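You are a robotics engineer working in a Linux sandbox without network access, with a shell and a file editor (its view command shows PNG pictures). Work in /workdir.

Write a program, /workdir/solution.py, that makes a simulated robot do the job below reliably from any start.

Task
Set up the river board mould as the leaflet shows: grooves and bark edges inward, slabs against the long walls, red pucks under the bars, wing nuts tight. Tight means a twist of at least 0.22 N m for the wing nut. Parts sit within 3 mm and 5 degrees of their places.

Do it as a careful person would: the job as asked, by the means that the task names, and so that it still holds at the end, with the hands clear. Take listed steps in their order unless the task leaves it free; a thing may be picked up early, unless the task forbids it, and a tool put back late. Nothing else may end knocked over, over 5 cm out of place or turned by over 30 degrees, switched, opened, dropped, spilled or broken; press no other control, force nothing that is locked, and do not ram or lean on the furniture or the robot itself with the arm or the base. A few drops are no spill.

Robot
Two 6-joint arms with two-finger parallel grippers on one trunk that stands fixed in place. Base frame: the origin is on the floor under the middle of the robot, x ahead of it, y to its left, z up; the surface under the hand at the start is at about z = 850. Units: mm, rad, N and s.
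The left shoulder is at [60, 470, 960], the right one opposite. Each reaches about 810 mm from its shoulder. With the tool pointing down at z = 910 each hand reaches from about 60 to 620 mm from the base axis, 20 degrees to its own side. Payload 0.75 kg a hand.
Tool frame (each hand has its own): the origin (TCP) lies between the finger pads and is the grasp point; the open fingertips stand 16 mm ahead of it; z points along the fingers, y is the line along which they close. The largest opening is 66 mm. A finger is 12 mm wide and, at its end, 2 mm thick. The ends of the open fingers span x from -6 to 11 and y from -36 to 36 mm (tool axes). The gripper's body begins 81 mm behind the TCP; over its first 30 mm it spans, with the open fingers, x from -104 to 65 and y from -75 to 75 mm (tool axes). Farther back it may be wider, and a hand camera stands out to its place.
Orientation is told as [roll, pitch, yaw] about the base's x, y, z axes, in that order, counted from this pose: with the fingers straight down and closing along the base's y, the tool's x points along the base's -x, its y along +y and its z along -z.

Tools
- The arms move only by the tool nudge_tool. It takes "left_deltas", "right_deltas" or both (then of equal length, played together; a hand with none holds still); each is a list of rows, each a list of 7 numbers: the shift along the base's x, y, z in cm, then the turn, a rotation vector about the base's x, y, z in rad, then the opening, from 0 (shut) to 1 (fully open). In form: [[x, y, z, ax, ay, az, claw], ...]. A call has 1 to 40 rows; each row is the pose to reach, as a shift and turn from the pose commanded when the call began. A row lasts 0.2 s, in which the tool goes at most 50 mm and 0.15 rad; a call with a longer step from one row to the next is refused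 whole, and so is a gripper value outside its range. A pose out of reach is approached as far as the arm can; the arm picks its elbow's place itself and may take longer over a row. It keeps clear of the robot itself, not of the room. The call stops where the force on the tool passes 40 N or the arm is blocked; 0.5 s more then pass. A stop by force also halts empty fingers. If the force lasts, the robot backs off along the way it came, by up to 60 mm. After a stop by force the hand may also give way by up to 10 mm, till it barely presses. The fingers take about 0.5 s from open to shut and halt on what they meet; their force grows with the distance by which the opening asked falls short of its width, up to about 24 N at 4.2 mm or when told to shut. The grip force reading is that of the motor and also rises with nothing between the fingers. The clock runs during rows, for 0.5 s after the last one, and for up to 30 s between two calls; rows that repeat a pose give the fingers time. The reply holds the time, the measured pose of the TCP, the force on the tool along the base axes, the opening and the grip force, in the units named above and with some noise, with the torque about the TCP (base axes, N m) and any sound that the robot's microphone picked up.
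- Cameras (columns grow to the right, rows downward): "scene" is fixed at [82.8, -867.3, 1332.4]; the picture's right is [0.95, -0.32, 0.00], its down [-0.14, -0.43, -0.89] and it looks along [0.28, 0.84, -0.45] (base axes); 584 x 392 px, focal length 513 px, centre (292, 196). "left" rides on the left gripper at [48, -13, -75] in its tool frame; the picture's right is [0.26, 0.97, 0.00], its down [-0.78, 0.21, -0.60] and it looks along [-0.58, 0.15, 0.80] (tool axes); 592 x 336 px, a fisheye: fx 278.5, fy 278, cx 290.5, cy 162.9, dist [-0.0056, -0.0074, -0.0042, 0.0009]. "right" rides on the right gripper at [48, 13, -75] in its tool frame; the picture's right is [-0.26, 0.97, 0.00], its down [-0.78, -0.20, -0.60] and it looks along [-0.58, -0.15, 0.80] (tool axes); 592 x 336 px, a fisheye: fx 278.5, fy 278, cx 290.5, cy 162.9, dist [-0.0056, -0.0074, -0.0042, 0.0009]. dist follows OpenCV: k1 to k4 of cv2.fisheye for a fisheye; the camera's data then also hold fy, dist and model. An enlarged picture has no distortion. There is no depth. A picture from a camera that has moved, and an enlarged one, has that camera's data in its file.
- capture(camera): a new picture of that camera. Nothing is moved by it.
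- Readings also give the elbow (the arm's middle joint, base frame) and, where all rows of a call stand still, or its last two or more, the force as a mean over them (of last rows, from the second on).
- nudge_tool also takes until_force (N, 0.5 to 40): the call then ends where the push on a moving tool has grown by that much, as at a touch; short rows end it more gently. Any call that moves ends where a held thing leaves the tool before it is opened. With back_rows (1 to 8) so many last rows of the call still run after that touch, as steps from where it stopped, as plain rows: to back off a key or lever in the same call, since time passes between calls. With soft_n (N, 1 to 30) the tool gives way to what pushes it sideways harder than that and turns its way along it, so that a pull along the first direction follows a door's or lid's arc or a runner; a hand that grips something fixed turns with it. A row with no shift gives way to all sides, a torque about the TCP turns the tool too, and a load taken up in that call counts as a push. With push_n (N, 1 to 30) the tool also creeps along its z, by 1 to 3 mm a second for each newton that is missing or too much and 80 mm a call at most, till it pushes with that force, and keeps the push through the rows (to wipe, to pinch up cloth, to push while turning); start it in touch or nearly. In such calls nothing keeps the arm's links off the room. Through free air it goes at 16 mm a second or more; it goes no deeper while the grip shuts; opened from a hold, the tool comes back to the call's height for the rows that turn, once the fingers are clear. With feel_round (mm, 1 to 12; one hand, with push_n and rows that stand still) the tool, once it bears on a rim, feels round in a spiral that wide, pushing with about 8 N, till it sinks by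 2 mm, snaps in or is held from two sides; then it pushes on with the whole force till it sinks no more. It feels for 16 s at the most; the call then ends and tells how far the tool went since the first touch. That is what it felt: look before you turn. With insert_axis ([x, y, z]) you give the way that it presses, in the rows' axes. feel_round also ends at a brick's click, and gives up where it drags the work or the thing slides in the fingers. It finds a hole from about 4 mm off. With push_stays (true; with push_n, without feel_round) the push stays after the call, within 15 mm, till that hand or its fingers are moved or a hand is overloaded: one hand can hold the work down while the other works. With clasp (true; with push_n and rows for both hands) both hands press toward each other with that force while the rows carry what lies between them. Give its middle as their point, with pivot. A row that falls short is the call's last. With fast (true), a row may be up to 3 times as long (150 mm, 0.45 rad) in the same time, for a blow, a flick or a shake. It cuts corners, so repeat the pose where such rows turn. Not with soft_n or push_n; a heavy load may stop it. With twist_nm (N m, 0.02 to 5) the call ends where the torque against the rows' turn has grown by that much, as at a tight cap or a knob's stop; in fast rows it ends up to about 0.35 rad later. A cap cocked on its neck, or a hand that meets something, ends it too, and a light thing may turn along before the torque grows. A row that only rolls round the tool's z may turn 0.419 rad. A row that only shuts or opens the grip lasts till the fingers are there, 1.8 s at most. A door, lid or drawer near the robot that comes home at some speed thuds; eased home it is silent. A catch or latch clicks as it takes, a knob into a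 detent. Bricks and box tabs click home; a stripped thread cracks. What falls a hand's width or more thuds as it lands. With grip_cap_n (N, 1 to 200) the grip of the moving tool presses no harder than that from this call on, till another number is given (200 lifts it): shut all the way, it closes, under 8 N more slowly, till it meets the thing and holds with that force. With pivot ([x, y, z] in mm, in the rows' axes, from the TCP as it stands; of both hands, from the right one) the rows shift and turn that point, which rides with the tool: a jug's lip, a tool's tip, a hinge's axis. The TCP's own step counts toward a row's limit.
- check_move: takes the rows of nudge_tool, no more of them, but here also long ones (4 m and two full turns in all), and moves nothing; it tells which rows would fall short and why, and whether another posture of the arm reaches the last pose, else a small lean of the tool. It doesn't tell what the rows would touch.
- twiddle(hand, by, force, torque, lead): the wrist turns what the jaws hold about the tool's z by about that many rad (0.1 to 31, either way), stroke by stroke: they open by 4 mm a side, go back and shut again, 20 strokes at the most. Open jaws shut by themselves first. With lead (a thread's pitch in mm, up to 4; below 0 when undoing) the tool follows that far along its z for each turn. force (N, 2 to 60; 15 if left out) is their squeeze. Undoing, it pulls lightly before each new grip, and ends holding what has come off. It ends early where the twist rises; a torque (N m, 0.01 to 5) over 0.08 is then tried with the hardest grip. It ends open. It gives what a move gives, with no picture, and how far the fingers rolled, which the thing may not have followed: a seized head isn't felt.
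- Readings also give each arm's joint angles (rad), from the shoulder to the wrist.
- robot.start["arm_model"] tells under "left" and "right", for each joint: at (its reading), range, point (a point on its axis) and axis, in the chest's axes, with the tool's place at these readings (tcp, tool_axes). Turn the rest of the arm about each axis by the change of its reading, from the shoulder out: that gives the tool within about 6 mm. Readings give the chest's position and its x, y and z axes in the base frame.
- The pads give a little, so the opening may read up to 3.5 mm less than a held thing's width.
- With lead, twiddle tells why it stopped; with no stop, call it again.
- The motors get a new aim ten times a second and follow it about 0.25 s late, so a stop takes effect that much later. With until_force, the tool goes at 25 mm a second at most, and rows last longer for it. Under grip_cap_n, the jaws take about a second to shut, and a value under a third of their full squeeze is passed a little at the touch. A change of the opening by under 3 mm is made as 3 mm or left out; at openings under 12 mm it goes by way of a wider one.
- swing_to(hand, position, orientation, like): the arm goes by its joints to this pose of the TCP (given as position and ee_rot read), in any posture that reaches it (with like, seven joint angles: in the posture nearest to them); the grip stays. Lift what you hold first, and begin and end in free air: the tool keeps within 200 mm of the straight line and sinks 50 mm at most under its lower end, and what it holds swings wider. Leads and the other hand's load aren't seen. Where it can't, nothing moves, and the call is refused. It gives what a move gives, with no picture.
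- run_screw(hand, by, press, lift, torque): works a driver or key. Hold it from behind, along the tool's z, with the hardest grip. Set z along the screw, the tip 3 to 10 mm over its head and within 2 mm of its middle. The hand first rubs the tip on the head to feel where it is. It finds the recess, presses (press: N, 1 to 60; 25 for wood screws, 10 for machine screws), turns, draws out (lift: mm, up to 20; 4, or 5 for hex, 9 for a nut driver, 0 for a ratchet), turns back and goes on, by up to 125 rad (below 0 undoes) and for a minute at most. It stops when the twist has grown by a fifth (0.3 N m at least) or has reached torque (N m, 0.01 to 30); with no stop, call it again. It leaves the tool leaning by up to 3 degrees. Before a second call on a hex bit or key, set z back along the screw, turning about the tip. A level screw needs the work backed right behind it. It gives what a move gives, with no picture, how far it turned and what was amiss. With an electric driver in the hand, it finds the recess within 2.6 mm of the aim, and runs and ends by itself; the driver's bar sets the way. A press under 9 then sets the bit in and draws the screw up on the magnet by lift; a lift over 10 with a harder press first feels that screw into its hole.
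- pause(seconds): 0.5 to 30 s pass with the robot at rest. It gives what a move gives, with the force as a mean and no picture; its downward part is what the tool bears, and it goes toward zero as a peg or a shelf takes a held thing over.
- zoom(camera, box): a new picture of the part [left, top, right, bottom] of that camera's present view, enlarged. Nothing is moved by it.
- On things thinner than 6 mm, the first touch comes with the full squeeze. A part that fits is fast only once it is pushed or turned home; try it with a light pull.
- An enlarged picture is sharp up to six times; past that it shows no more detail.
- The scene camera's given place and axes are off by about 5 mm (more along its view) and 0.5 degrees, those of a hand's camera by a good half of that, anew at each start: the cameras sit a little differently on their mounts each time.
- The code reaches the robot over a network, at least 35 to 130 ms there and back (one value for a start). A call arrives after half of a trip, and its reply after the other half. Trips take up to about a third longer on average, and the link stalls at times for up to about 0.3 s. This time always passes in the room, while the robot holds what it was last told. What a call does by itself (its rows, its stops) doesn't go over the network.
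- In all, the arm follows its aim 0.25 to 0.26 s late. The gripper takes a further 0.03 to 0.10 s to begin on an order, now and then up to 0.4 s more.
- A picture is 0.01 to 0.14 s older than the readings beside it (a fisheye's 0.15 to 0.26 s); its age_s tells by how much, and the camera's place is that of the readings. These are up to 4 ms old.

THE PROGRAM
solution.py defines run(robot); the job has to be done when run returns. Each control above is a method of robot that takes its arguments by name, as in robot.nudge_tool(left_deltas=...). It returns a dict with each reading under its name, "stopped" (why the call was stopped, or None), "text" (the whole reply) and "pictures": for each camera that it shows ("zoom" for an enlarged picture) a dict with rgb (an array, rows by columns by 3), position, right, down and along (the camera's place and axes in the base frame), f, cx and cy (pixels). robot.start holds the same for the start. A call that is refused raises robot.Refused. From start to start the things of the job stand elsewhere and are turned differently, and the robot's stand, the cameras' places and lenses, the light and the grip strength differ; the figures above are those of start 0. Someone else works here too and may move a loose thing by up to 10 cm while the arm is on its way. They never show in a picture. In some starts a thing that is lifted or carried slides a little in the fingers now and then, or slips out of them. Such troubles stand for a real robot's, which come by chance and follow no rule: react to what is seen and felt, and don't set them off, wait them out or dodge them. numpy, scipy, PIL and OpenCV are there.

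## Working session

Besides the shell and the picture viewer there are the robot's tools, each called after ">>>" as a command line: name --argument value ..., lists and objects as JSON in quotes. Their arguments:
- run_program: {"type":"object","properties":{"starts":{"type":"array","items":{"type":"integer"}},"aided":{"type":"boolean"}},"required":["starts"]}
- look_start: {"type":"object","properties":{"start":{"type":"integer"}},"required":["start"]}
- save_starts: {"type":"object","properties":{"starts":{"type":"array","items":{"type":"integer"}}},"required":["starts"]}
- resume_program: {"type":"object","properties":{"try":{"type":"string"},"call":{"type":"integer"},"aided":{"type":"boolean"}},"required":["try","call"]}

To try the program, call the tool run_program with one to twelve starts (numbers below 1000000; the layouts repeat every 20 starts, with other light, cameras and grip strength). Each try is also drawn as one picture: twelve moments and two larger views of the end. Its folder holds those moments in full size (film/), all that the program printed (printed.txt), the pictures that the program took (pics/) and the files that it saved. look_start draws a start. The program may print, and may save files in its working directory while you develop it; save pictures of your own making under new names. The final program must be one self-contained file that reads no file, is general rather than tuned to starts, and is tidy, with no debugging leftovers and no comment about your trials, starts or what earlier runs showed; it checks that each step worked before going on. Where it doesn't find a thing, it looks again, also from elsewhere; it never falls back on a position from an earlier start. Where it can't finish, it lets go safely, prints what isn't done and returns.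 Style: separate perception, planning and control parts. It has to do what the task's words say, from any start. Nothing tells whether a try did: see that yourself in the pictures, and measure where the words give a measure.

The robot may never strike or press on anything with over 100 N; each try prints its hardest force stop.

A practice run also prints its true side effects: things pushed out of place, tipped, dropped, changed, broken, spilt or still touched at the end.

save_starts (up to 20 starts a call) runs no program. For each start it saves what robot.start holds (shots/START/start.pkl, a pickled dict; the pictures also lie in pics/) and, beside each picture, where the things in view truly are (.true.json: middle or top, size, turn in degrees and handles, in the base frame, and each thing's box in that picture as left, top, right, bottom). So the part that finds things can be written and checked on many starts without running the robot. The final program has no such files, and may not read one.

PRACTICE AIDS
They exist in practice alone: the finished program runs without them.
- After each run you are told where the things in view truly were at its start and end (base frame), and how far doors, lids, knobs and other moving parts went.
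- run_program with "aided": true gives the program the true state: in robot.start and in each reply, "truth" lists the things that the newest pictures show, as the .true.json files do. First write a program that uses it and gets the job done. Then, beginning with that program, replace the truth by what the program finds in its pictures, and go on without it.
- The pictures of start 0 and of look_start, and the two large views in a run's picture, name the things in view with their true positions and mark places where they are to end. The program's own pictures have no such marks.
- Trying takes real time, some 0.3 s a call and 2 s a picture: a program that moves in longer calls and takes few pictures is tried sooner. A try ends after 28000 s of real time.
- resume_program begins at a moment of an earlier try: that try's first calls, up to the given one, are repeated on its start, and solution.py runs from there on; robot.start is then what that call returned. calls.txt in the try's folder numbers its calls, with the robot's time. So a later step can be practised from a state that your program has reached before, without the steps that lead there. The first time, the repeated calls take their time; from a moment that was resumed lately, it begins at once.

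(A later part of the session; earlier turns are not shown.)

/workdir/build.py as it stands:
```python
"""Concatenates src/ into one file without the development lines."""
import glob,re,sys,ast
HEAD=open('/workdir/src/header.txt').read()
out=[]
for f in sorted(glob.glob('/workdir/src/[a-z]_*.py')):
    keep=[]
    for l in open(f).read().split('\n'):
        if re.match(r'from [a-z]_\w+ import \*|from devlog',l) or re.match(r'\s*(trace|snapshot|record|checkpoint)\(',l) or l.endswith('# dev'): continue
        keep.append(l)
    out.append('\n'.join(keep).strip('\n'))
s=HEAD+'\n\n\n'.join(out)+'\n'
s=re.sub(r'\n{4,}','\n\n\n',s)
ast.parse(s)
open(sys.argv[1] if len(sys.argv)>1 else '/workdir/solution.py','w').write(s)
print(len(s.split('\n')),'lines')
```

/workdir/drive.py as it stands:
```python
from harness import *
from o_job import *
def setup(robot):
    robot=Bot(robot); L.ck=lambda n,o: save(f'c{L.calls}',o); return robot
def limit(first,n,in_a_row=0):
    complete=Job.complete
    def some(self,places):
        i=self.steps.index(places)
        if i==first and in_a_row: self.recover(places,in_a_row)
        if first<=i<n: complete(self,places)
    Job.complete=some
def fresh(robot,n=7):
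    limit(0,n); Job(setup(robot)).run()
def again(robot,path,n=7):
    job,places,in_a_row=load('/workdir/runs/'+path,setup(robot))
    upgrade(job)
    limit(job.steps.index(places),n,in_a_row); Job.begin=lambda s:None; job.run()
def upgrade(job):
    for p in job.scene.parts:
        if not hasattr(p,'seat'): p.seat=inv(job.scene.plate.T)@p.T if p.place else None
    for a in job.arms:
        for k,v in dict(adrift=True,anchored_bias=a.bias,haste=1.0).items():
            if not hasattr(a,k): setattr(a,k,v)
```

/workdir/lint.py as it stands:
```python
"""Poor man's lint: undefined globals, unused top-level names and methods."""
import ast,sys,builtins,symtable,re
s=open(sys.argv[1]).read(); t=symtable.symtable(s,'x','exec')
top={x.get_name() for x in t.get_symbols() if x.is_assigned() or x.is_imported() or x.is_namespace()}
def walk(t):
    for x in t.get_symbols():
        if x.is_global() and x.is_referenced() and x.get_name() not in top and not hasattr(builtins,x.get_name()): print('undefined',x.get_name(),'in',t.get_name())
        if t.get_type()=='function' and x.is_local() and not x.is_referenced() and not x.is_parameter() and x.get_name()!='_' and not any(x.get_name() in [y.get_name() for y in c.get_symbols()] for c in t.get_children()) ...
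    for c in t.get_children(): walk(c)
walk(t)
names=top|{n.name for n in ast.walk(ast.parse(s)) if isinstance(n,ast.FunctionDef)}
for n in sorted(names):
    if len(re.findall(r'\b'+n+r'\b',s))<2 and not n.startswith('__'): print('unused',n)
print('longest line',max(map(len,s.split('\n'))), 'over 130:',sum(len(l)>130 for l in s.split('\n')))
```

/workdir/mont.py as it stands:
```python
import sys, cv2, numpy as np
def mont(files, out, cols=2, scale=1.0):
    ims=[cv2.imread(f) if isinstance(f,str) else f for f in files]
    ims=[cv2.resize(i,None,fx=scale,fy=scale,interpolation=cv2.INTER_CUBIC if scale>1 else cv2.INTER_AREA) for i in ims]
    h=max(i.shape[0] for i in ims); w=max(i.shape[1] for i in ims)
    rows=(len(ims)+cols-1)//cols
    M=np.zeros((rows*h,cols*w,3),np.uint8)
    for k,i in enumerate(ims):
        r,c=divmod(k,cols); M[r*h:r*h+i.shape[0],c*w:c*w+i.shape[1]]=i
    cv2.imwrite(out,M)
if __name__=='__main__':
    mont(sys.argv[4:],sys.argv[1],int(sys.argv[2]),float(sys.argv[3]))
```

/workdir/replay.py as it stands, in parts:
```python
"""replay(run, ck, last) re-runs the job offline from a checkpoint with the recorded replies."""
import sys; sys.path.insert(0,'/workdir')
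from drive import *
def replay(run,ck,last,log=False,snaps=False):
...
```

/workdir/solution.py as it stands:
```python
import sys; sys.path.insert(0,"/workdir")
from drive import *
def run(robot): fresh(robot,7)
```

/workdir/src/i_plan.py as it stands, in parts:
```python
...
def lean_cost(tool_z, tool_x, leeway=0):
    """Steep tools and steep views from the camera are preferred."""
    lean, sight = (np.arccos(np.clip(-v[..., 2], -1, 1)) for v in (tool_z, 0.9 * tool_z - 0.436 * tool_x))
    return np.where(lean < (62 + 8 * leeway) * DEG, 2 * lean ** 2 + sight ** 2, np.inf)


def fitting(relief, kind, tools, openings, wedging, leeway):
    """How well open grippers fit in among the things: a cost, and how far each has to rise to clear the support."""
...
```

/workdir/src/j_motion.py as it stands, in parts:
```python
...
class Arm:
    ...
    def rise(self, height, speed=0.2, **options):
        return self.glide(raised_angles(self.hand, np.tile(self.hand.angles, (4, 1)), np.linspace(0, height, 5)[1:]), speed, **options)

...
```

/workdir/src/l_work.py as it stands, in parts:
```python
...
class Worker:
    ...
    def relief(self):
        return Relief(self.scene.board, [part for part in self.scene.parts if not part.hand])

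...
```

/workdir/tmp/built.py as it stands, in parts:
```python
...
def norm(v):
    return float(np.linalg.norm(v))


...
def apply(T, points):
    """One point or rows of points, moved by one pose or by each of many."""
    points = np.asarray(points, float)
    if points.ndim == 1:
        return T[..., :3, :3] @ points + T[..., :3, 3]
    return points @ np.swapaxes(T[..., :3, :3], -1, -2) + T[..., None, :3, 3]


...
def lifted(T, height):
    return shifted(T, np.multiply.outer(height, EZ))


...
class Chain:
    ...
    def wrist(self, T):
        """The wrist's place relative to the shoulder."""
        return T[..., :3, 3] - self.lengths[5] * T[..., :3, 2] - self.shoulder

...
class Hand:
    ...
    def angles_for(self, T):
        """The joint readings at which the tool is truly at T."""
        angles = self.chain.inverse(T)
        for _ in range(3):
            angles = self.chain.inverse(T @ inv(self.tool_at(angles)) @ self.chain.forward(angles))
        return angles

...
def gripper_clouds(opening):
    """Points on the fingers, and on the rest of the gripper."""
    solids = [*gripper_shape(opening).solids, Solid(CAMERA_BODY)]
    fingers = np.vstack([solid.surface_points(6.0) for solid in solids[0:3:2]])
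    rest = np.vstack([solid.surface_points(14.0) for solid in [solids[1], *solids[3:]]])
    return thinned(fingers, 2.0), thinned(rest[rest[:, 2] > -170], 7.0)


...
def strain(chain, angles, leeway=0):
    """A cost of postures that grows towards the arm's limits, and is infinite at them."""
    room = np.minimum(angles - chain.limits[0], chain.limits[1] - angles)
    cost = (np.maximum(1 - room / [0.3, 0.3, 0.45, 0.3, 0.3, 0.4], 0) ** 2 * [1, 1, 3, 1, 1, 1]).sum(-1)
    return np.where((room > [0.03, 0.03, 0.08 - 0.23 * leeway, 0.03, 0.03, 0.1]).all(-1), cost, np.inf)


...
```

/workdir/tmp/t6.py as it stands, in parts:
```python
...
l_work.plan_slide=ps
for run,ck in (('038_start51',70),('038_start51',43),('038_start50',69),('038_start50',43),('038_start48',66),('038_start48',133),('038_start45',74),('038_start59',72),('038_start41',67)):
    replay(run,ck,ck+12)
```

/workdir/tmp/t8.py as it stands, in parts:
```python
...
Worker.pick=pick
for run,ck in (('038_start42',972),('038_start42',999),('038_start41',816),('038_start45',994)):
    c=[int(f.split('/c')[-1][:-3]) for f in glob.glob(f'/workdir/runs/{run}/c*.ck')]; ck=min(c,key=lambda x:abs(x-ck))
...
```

```bash
cd /workdir && cat > tmp/t2.py <<'EOF'
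import sys; sys.path.insert(0,'/workdir')
from replay import *
import l_work
old=l_work.best_release
def br(hand,relief,poses,entry):
    tools = poses @ inv(hand.part.grip)
    r=old(hand,relief,poses,entry)
    print(hand.part.name,'cost',r[1],'lean',lean_cost(tools[:,:3,2],tools[:,:3,0],1),'reach',np.linalg.norm(hand.chain.wrist(tools),axis=1)-sum(hand.chain.lengths[1:3]),
      'strain',[strain(hand.chain,hand.angles_for(lifted(tools,h)),1) for h in (0,entry)],hand.angles_for(lifted(tools,entry)),'fit',fitting(relief,hand.part.kind,tools,np.full(len(tools),hand.opening+5),False,1))
    f,b=(apply(tools,c) for c in gripper_clouds(round(hand.opening+5)))
    print('   finger rise',relief.rise(f,1.5),relief.rise(f,0),'body',relief.rise(b,3))
    return r
l_work.best_release=br
for run,ck,last in (('038_start42',295,302),('038_start47',635,643),('038_start59',299,307)):
    replay(run,ck,last)
EOF
python3 tmp/t2.py
```

```text
ash slab cost 3.5930583253043142 lean [0.59] reach [-26.2] strain [array([0.28]), array([1.09])] [[-0.78 -0.5   0.45 -0.42  1.28 -2.14]] fit (array([1.91]), array([0.17]))
   finger rise [-1.83] [-1.83] body [-1.82]
END (303, 'nudge_tool')
ash slab cost 4.355280372901494 lean [1.86] reach [-24.28] strain [array([0.26]), array([1.04])] [[-0.79 -0.49  0.45 -0.45  1.25  0.94]] fit (array([1.45]), array([1.01]))
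   finger rise [-0.99] [-3.16] body [-3.16]
END (644, 'nudge_tool')
ash slab cost 3.555628557286266 lean [0.58] reach [-25.23] strain [array([0.42]), array([1.57])] [[-0.78 -0.47  0.39 -0.42  1.31 -2.15]] fit (array([1.4]), array([0.]))
   finger rise [-3.06] [-3.06] body [-3.05]
END (308, 'nudge_tool')
```

```bash
cd /workdir && X="learn\|seek\|home [1-9]\|CK\|slips"; lr2(){ W=140 ./lr $1 $2 $3 "$X" | uniq; echo; }; lr2 038_start43 345 362; lr2 038_start59 476 494; lr2 038_start59 1205 1228; python3 mont.py tmp/a.png 4 0.55 runs/038_start43/snap/035[15]_see.jpg runs/038_start59/snap/048[15]_see.jpg runs/038_start59/snap/12{09,11,13}_see.jpg runs/038_start50/snap/0296_see.jpg
```

```text
[345 648s] fit right [0.79 263.] [0.04 0.12 0. -0.01 0.01 0.01] [LW 0.63, ash 0.85, puck 0.88]
[345 648s] saw puck 0.88 [0.04 0.14 0. 0.04 -0.02 -0.]
[345 648s] home 0 [-0.39 1.59 -3.2 -0.39 1.59 -3.2] 0.1
[347 651s] misses [0. 0. -3.69 0. 0. -3.69]
[348 652s] misses [-0.02 0.17 -0.12 -0.02 0.17 -0.12]
[352 657s] fit right [0.81 339.] [0.03 0.03 -0.32 -0.04 0.03 -0.02] [plate 0.65, LW 0.64, ash 0.86, puck 1.00]
[352 657s] saw puck 1.0 [0.16 0.37 0.11 0. -0. 0.04]
[352 657s] placed [-0.11 -0.52 0.11 0. 0. 0.07]
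[352 657s] === move puck right place 6.2 [0. -0. 7.] lean 40
[355 669s] fit right [0.69 172.] [-0.28 -0.33 -0.43 -0.03 0.03 0.01] [puck 0.47]
[355 669s] fit right [0.7 172.] [-0.11 -0.12 -0.65 -0.02 0.03 0.01] [puck 0.49]
[359 676s] fit right [0.77 734.] [0.02 0.02 -0.22 -0. -0.03 0.04] [bar 0.80, bar 0.79, washer 0.82, nut 0.80, nut 0.81, nut 0.74]
[361 680s] fit right [0.79 945.] [0.05 -0.51 -0.07 -0.06 -0.02 0.08] [plate 0.62, LW 0.89, bar 0.75, bar 0.79, washer 0.85, washer 0.96, was
[361 680s] refind [0.82]
[361 680s] found puck [520.51 -345.45 861.99] 0.6609896746950318 [0. 0. 1.]
[361 680s] fit right [0.77 773.] [-0. 0.04 -0.15 0.01 -0.02 0.03] [bar 0.81, bar 0.78, washer 0.81, nut 0.80, nut 0.83, nut 0.72]
[361 680s] fit right [0.79 973.] [0.05 -0.42 -0.04 -0.05 -0.01 0.06] [plate 0.62, LW 0.89, bar 0.75, bar 0.78, washer 0.86, washer 0.97, was
[361 680s] === move puck right place 3.5 [0. 0. 7.] lean 40

[476 912s] fit right [0.8 316.] [0.07 0.12 0.23 -0.01 -0. 0.02] [plate 0.70, LW 0.65, puck 0.90, ash 0.84]
[476 912s] saw puck 0.9 [0.11 0.14 0.24 0.2 -0.18 0.02]
[476 912s] home 0 [-3.51 0.95 -6.82 -3.51 0.95 -6.82] 0.7
[478 914s] misses [0. 0. -4.36 0. 0. -4.36]
[479 915s] misses [-1.46 -0.04 -0.25 -1.46 -0.04 -0.25]
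[483 920s] fit right [0.75 333.] [-0.01 -0.02 -0.04 -0.01 0.02 -0.] [plate 0.70, LW 0.33, puck 1.00, ash 0.77]
[483 920s] saw puck 1.0 [-0.02 0.3 0.03 0. -0. -0.01]
[483 920s] placed [0.22 0.8 0.03 0. -0. -0.25]
[483 920s] === move puck right place 3.0 [-0. -0. 7.] lean 30
[485 927s] fit right [0.76 224.] [0.05 0.06 -0.04 0. -0. -0.] [puck 0.00, washer 0.83]
[485 927s] fit right [0.76 224.] [0.04 0.12 -0.12 0. -0.01 -0.01] [puck 0.00, washer 0.83]
[489 939s] fit right [0.79 576.] [-0.22 -0.22 -0.11 -0.1 0.06 0.06] [bar 0.82, bar 0.82, washer 0.99, nut 0.83, nut 0.74]
[491 944s] fit right [0.79 830.] [-0.41 -0.6 0.16 -0.08 0.22 0.12] [plate 0.64, LW 0.88, bar 0.77, bar 0.86, washer 0.88, washer 0.85, nut 0
[491 944s] refind [0.89]
[491 944s] found puck [540.15 -362.82 861.99] -0.00032160181583801815 [0. -0. 1.]
[491 944s] fit right [0.8 621.] [-0.04 -0.07 -0.15 -0.06 0.02 0.06] [bar 0.83, bar 0.82, washer 0.99, washer 0.94, nut 0.84, nut 0.73]
[491 944s] fit right [0.81 868.] [-0.47 -0.56 0.15 -0.06 0.2 0.09] [plate 0.64, LW 0.86, bar 0.76, bar 0.87, washer 0.91, washer 0.91, nut 0
[491 944s] === move puck right place 3.0 [0. 0. 7.] lean 30
[493 953s] fit right [0.82 281.] [0.03 0.82 -0.06 0.07 0. 0.01] [bar 0.78, washer 0.51, puck 0.71]
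[493 953s] saw puck 0.71 [-0.19 -0.66 0.02 0. -0. 1.27]
[493 953s] home 0 [-2.15 -3.04 -11.12] 0.7

[1206 2420s] STOPPED nudge_tool stopped in row 13 (left hand): the held thing left the tool; the commanded pose is now the measured one
[1207 2420s] pull -0.146 0.28
[1208 2421s] pull -0.073 0.37
[1209 2422s] pull -0.004 0.45
[1210 2423s] pull 0.078 0.56
[1211 2424s] stroke True True 1.35 0.23
[1213 2427s] fit left [0.52 366.] [-0.02 0.01 -0.04 0. 0. 0.01] [LW 0.43, bar 0.30, nut 0.35]
[1213 2427s] fit left [0.48 369.] [0. -0.01 -0.02 0. 0.01 0.] [LW 0.40, bar 0.29, nut 0.26]
[1213 2427s] fit left [0.53 367.] [0. -0.01 -0.25 -0.01 0.01 0.02] [LW 0.50, bar 0.30, nut 0.37]
[1218 2434s] fit left [0.63 1494.] [0.05 -0.1 -0.05 0.05 0.01 0.01] [plate 0.26, LW 0.52, LW 0.67, bar 0.70, bar 0.86, EW 0.63, nut 0.66, nu
[1218 2434s] mould 0.59
[1220 2440s] fit left [0.77 1443.] [0.02 -0.11 -0.19 0.06 0.01 -0.] [LW 0.86, LW 0.82, bar 0.90, bar 0.78, EW 0.89, nut 0.52, nut 0.71, nut 
[1220 2440s] mould 0.74
[1222 2445s] fit left [0.8 1012.] [-0.06 0.01 -0.14 0.02 0.05 -0.01] [plate 0.15, LW 0.86, bar 0.85, bar 0.82, EW 0.55, nut 0.53, EW 0.91, w
[1224 2450s] fit left [0.77 1164.] [-0.04 -0.16 -0.27 0.06 -0.01 0.03] [LW 0.95, LW 0.79, bar 0.61, bar 0.68, EW 0.85, nut 0.47, nut 0.80, E
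[1224 2450s] refind [0.57, 0.56, 0.54, 0.43, 0.45, 0.36, 0.42, 0.37, 0.41, 0.42, 0.42, 0.44, 0.4, 0.4, 0.38, 0.42, 0.4, 0.41, 0.43, 0.48, 0.
[1226 2458s] fit left [0.77 702.] [-0.41 -0.01 -0.25 0.09 0.16 -0.09] [plate 0.46, LW 0.83, bar 0.86, bar 0.74, EW 0.79, ash 0.66]
[1228 2463s] fit left [0.73 1059.] [0. 0.25 0.32 -0.04 -0.1 0.02] [plate 0.41, LW 0.86, LW 0.73, bar 0.93, bar 0.77, EW 0.81, nut 0.75, ash 
[ WARN:0@0.015] global loadsave.cpp:275 findDecoder imread_('runs/038_start59/snap/1209_see.jpg'): can't open/read file: check file path/integrity
[ WARN:0@0.015] global loadsave.cpp:275 findDecoder imread_('runs/038_start59/snap/1211_see.jpg'): can't open/read file: check file path/integrity
Traceback (most recent call last):
  File "/workdir/mont.py", line 12, in <module>
    mont(sys.argv[4:],sys.argv[1],int(sys.argv[2]),float(sys.argv[3]))
    ~~~~^^^^^^^^^^^^^^^^^^^^^^^^^^^^^^^^^^^^^^^^^^^^^^^^^^^^^^^^^^^^^^
  File "/workdir/mont.py", line 4, in mont
    ims=[cv2.resize(i,None,fx=scale,fy=scale,interpolation=cv2.INTER_CUBIC if scale>1 else cv2.INTER_AREA) for i in ims]
         ~~~~~~~~~~^^^^^^^^^^^^^^^^^^^^^^^^^^^^^^^^^^^^^^^^^^^^^^^^^^^^^^^^^^^^^^^^^^^^^^^^^^^^^^^^^^^^^^^
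cv2.error: OpenCV(4.12.0) /io/opencv/modules/imgproc/src/resize.cpp:4208: error: (-215:Assertion failed) !ssize.empty() in function 'resize'
```

```bash
cd /workdir && cp solution.py tmp/stub.py && python3 build.py && python3 lint.py solution.py | grep -v "unused local" | head; cat src/header.txt
```

```text
2930 lines
longest line 170 over 130: 33
"""Sets up the river board mould as its leaflet shows.

Perception fits the edges of known shapes to the hand cameras' pictures, and keeps the poses of all
parts and the errors of both arms in one Kalman filter. Planning picks hands, grasps, stopovers and
routes over a height map. Control leads the soft arms there, and checks each step by sight and feel.
"""
```

>>> run_program --starts '[60]'

```text
start 60: the program ran to its end; ended at 1950 s after 982 calls; force stops 0; side effects: none; picture: runs/039_start60/film.png
truly, at the start (base frame, mm): long mould wall middle [527.0, 10.0, 882.0], turned -96.0 degrees; end wall middle [379.0, 487.0, 882.0], turned -62.0 degrees; clamp bar middle [390.0, -199.0, 870.0], turned -96.0 degrees; long mould wall middle [586.0, 4.0, 882.0], turned 84.0 degrees; end wall middle [566.0, 546.0, 876.0], turned -59.0 degrees; clamp bar middle [384.0, -259.0, 870.0], turned -96.0 degrees; walnut slab middle [455.0, 250.0, 874.0], turned 174.0 degrees; ash slab middle [465.0, 341.0, 874.0], turned 174.0 degrees; pressure puck middle [283.0, -309.0, 869.0], turned -96.0 degrees; wide washer middle [278.0, -361.0, 871.0], turned -96.0 degrees; pressure puck middle [353.0, -316.0, 869.0], turned -96.0 degrees; wide washer middle [347.0, -368.0, 871.0], turned -96.0 degrees; pressure puck middle [433.0, -328.0, 869.0], turned 84.0 degrees; wide washer middle [417.0,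 -376.0, 871.0], turned -96.0 degrees; pressure puck middle [546.0, -366.0, 869.0], turned -24.0 degrees; wide washer middle [487.0, -383.0, 871.0], turned -96.0 degrees
truly, at the end (base frame, mm): long mould wall middle [289.0, 36.0, 899.0], turned -96.0 degrees; end wall middle [393.0, 176.0, 899.0], turned 84.0 degrees; clamp bar middle [370.0, -53.0, 927.0], turned -96.0 degrees; long mould wall middle [465.0, 17.0, 899.0], turned 84.0 degrees; end wall middle [360.0, -123.0, 899.0], turned -96.0 degrees; clamp bar middle [386.0, 104.0, 927.0], turned 84.0 degrees; walnut slab middle [330.0, 32.0, 891.0], turned -96.0 degrees; ash slab middle [425.0, 23.0, 891.0], turned 84.0 degrees; pressure puck middle [423.0, -59.0, 911.0], turned 3.0 degrees; wide washer middle [456.0, -63.0, 936.0], turned 116.0 degrees; pressure puck middle [317.0, -49.0, 911.0], turned -177.0 degrees; wide washer middle [282.0, -45.0, 936.0], turned -114.0 degrees; pressure puck middle [440.0, 100.0, 911.0], turned -175.0 degrees; wide washer middle [299.0, 114.0, 936.0], turned -16.0 degrees; pressure puck middle [333.0, 111.0, 911.0], turned -30.0 degrees; wide washer middle [472.0, 96.0, 936.0], turned -110.0 degrees
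The mould is set up.
```

View /workdir/runs/039_start60/film.png

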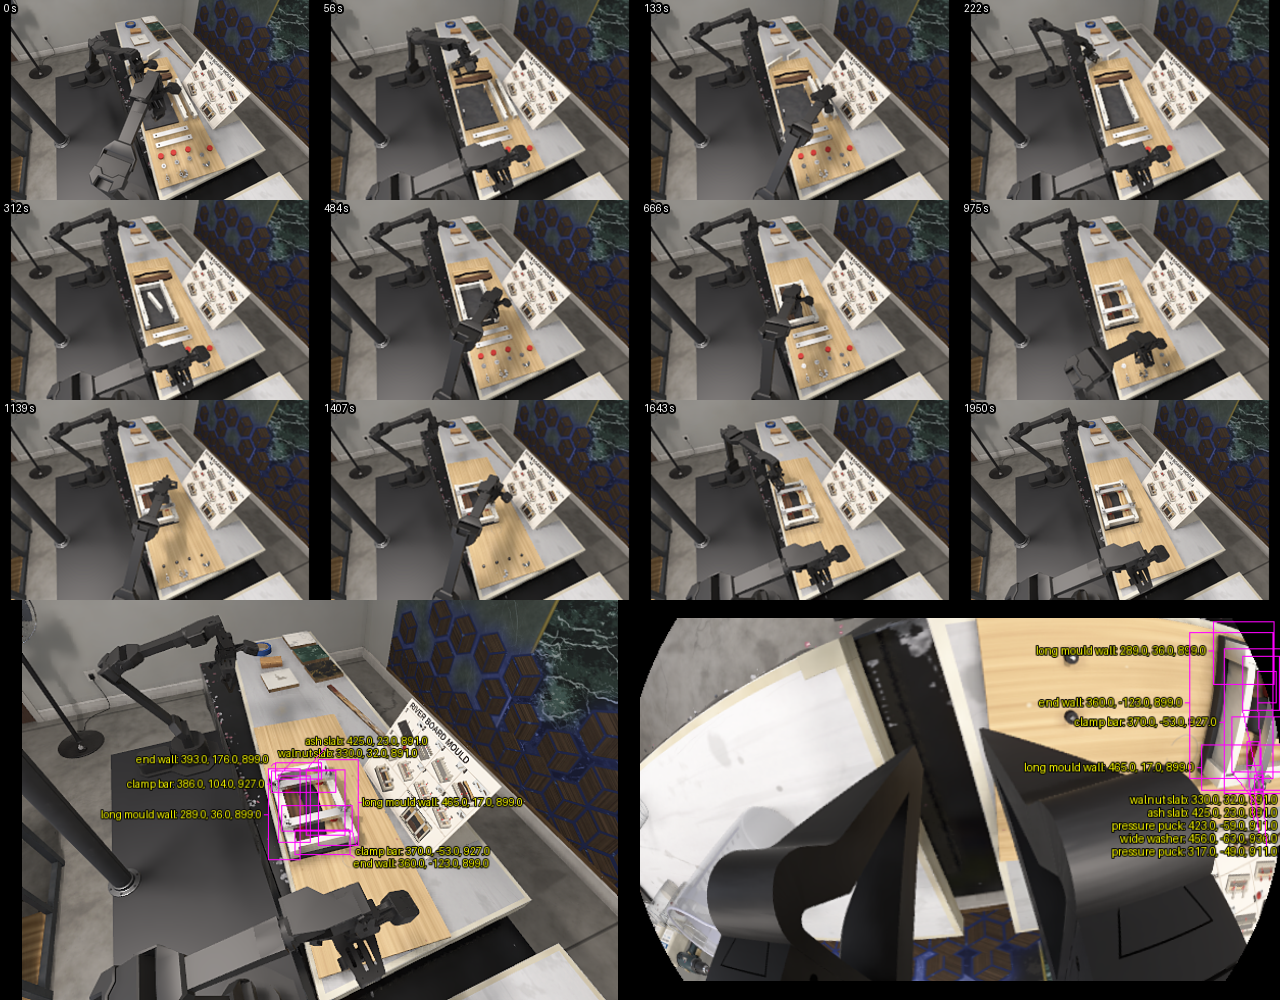

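```bash
cd /workdir && cp solution.py tmp/fallback_039.py && cp tmp/stub.py solution.py && cp -r src tmp/src_ctx11; df -h /workdir | tail -1; du -sh runs
```

```text
/dev/vda        252G  7.9G   74G  10% /
6.2G	runs
```

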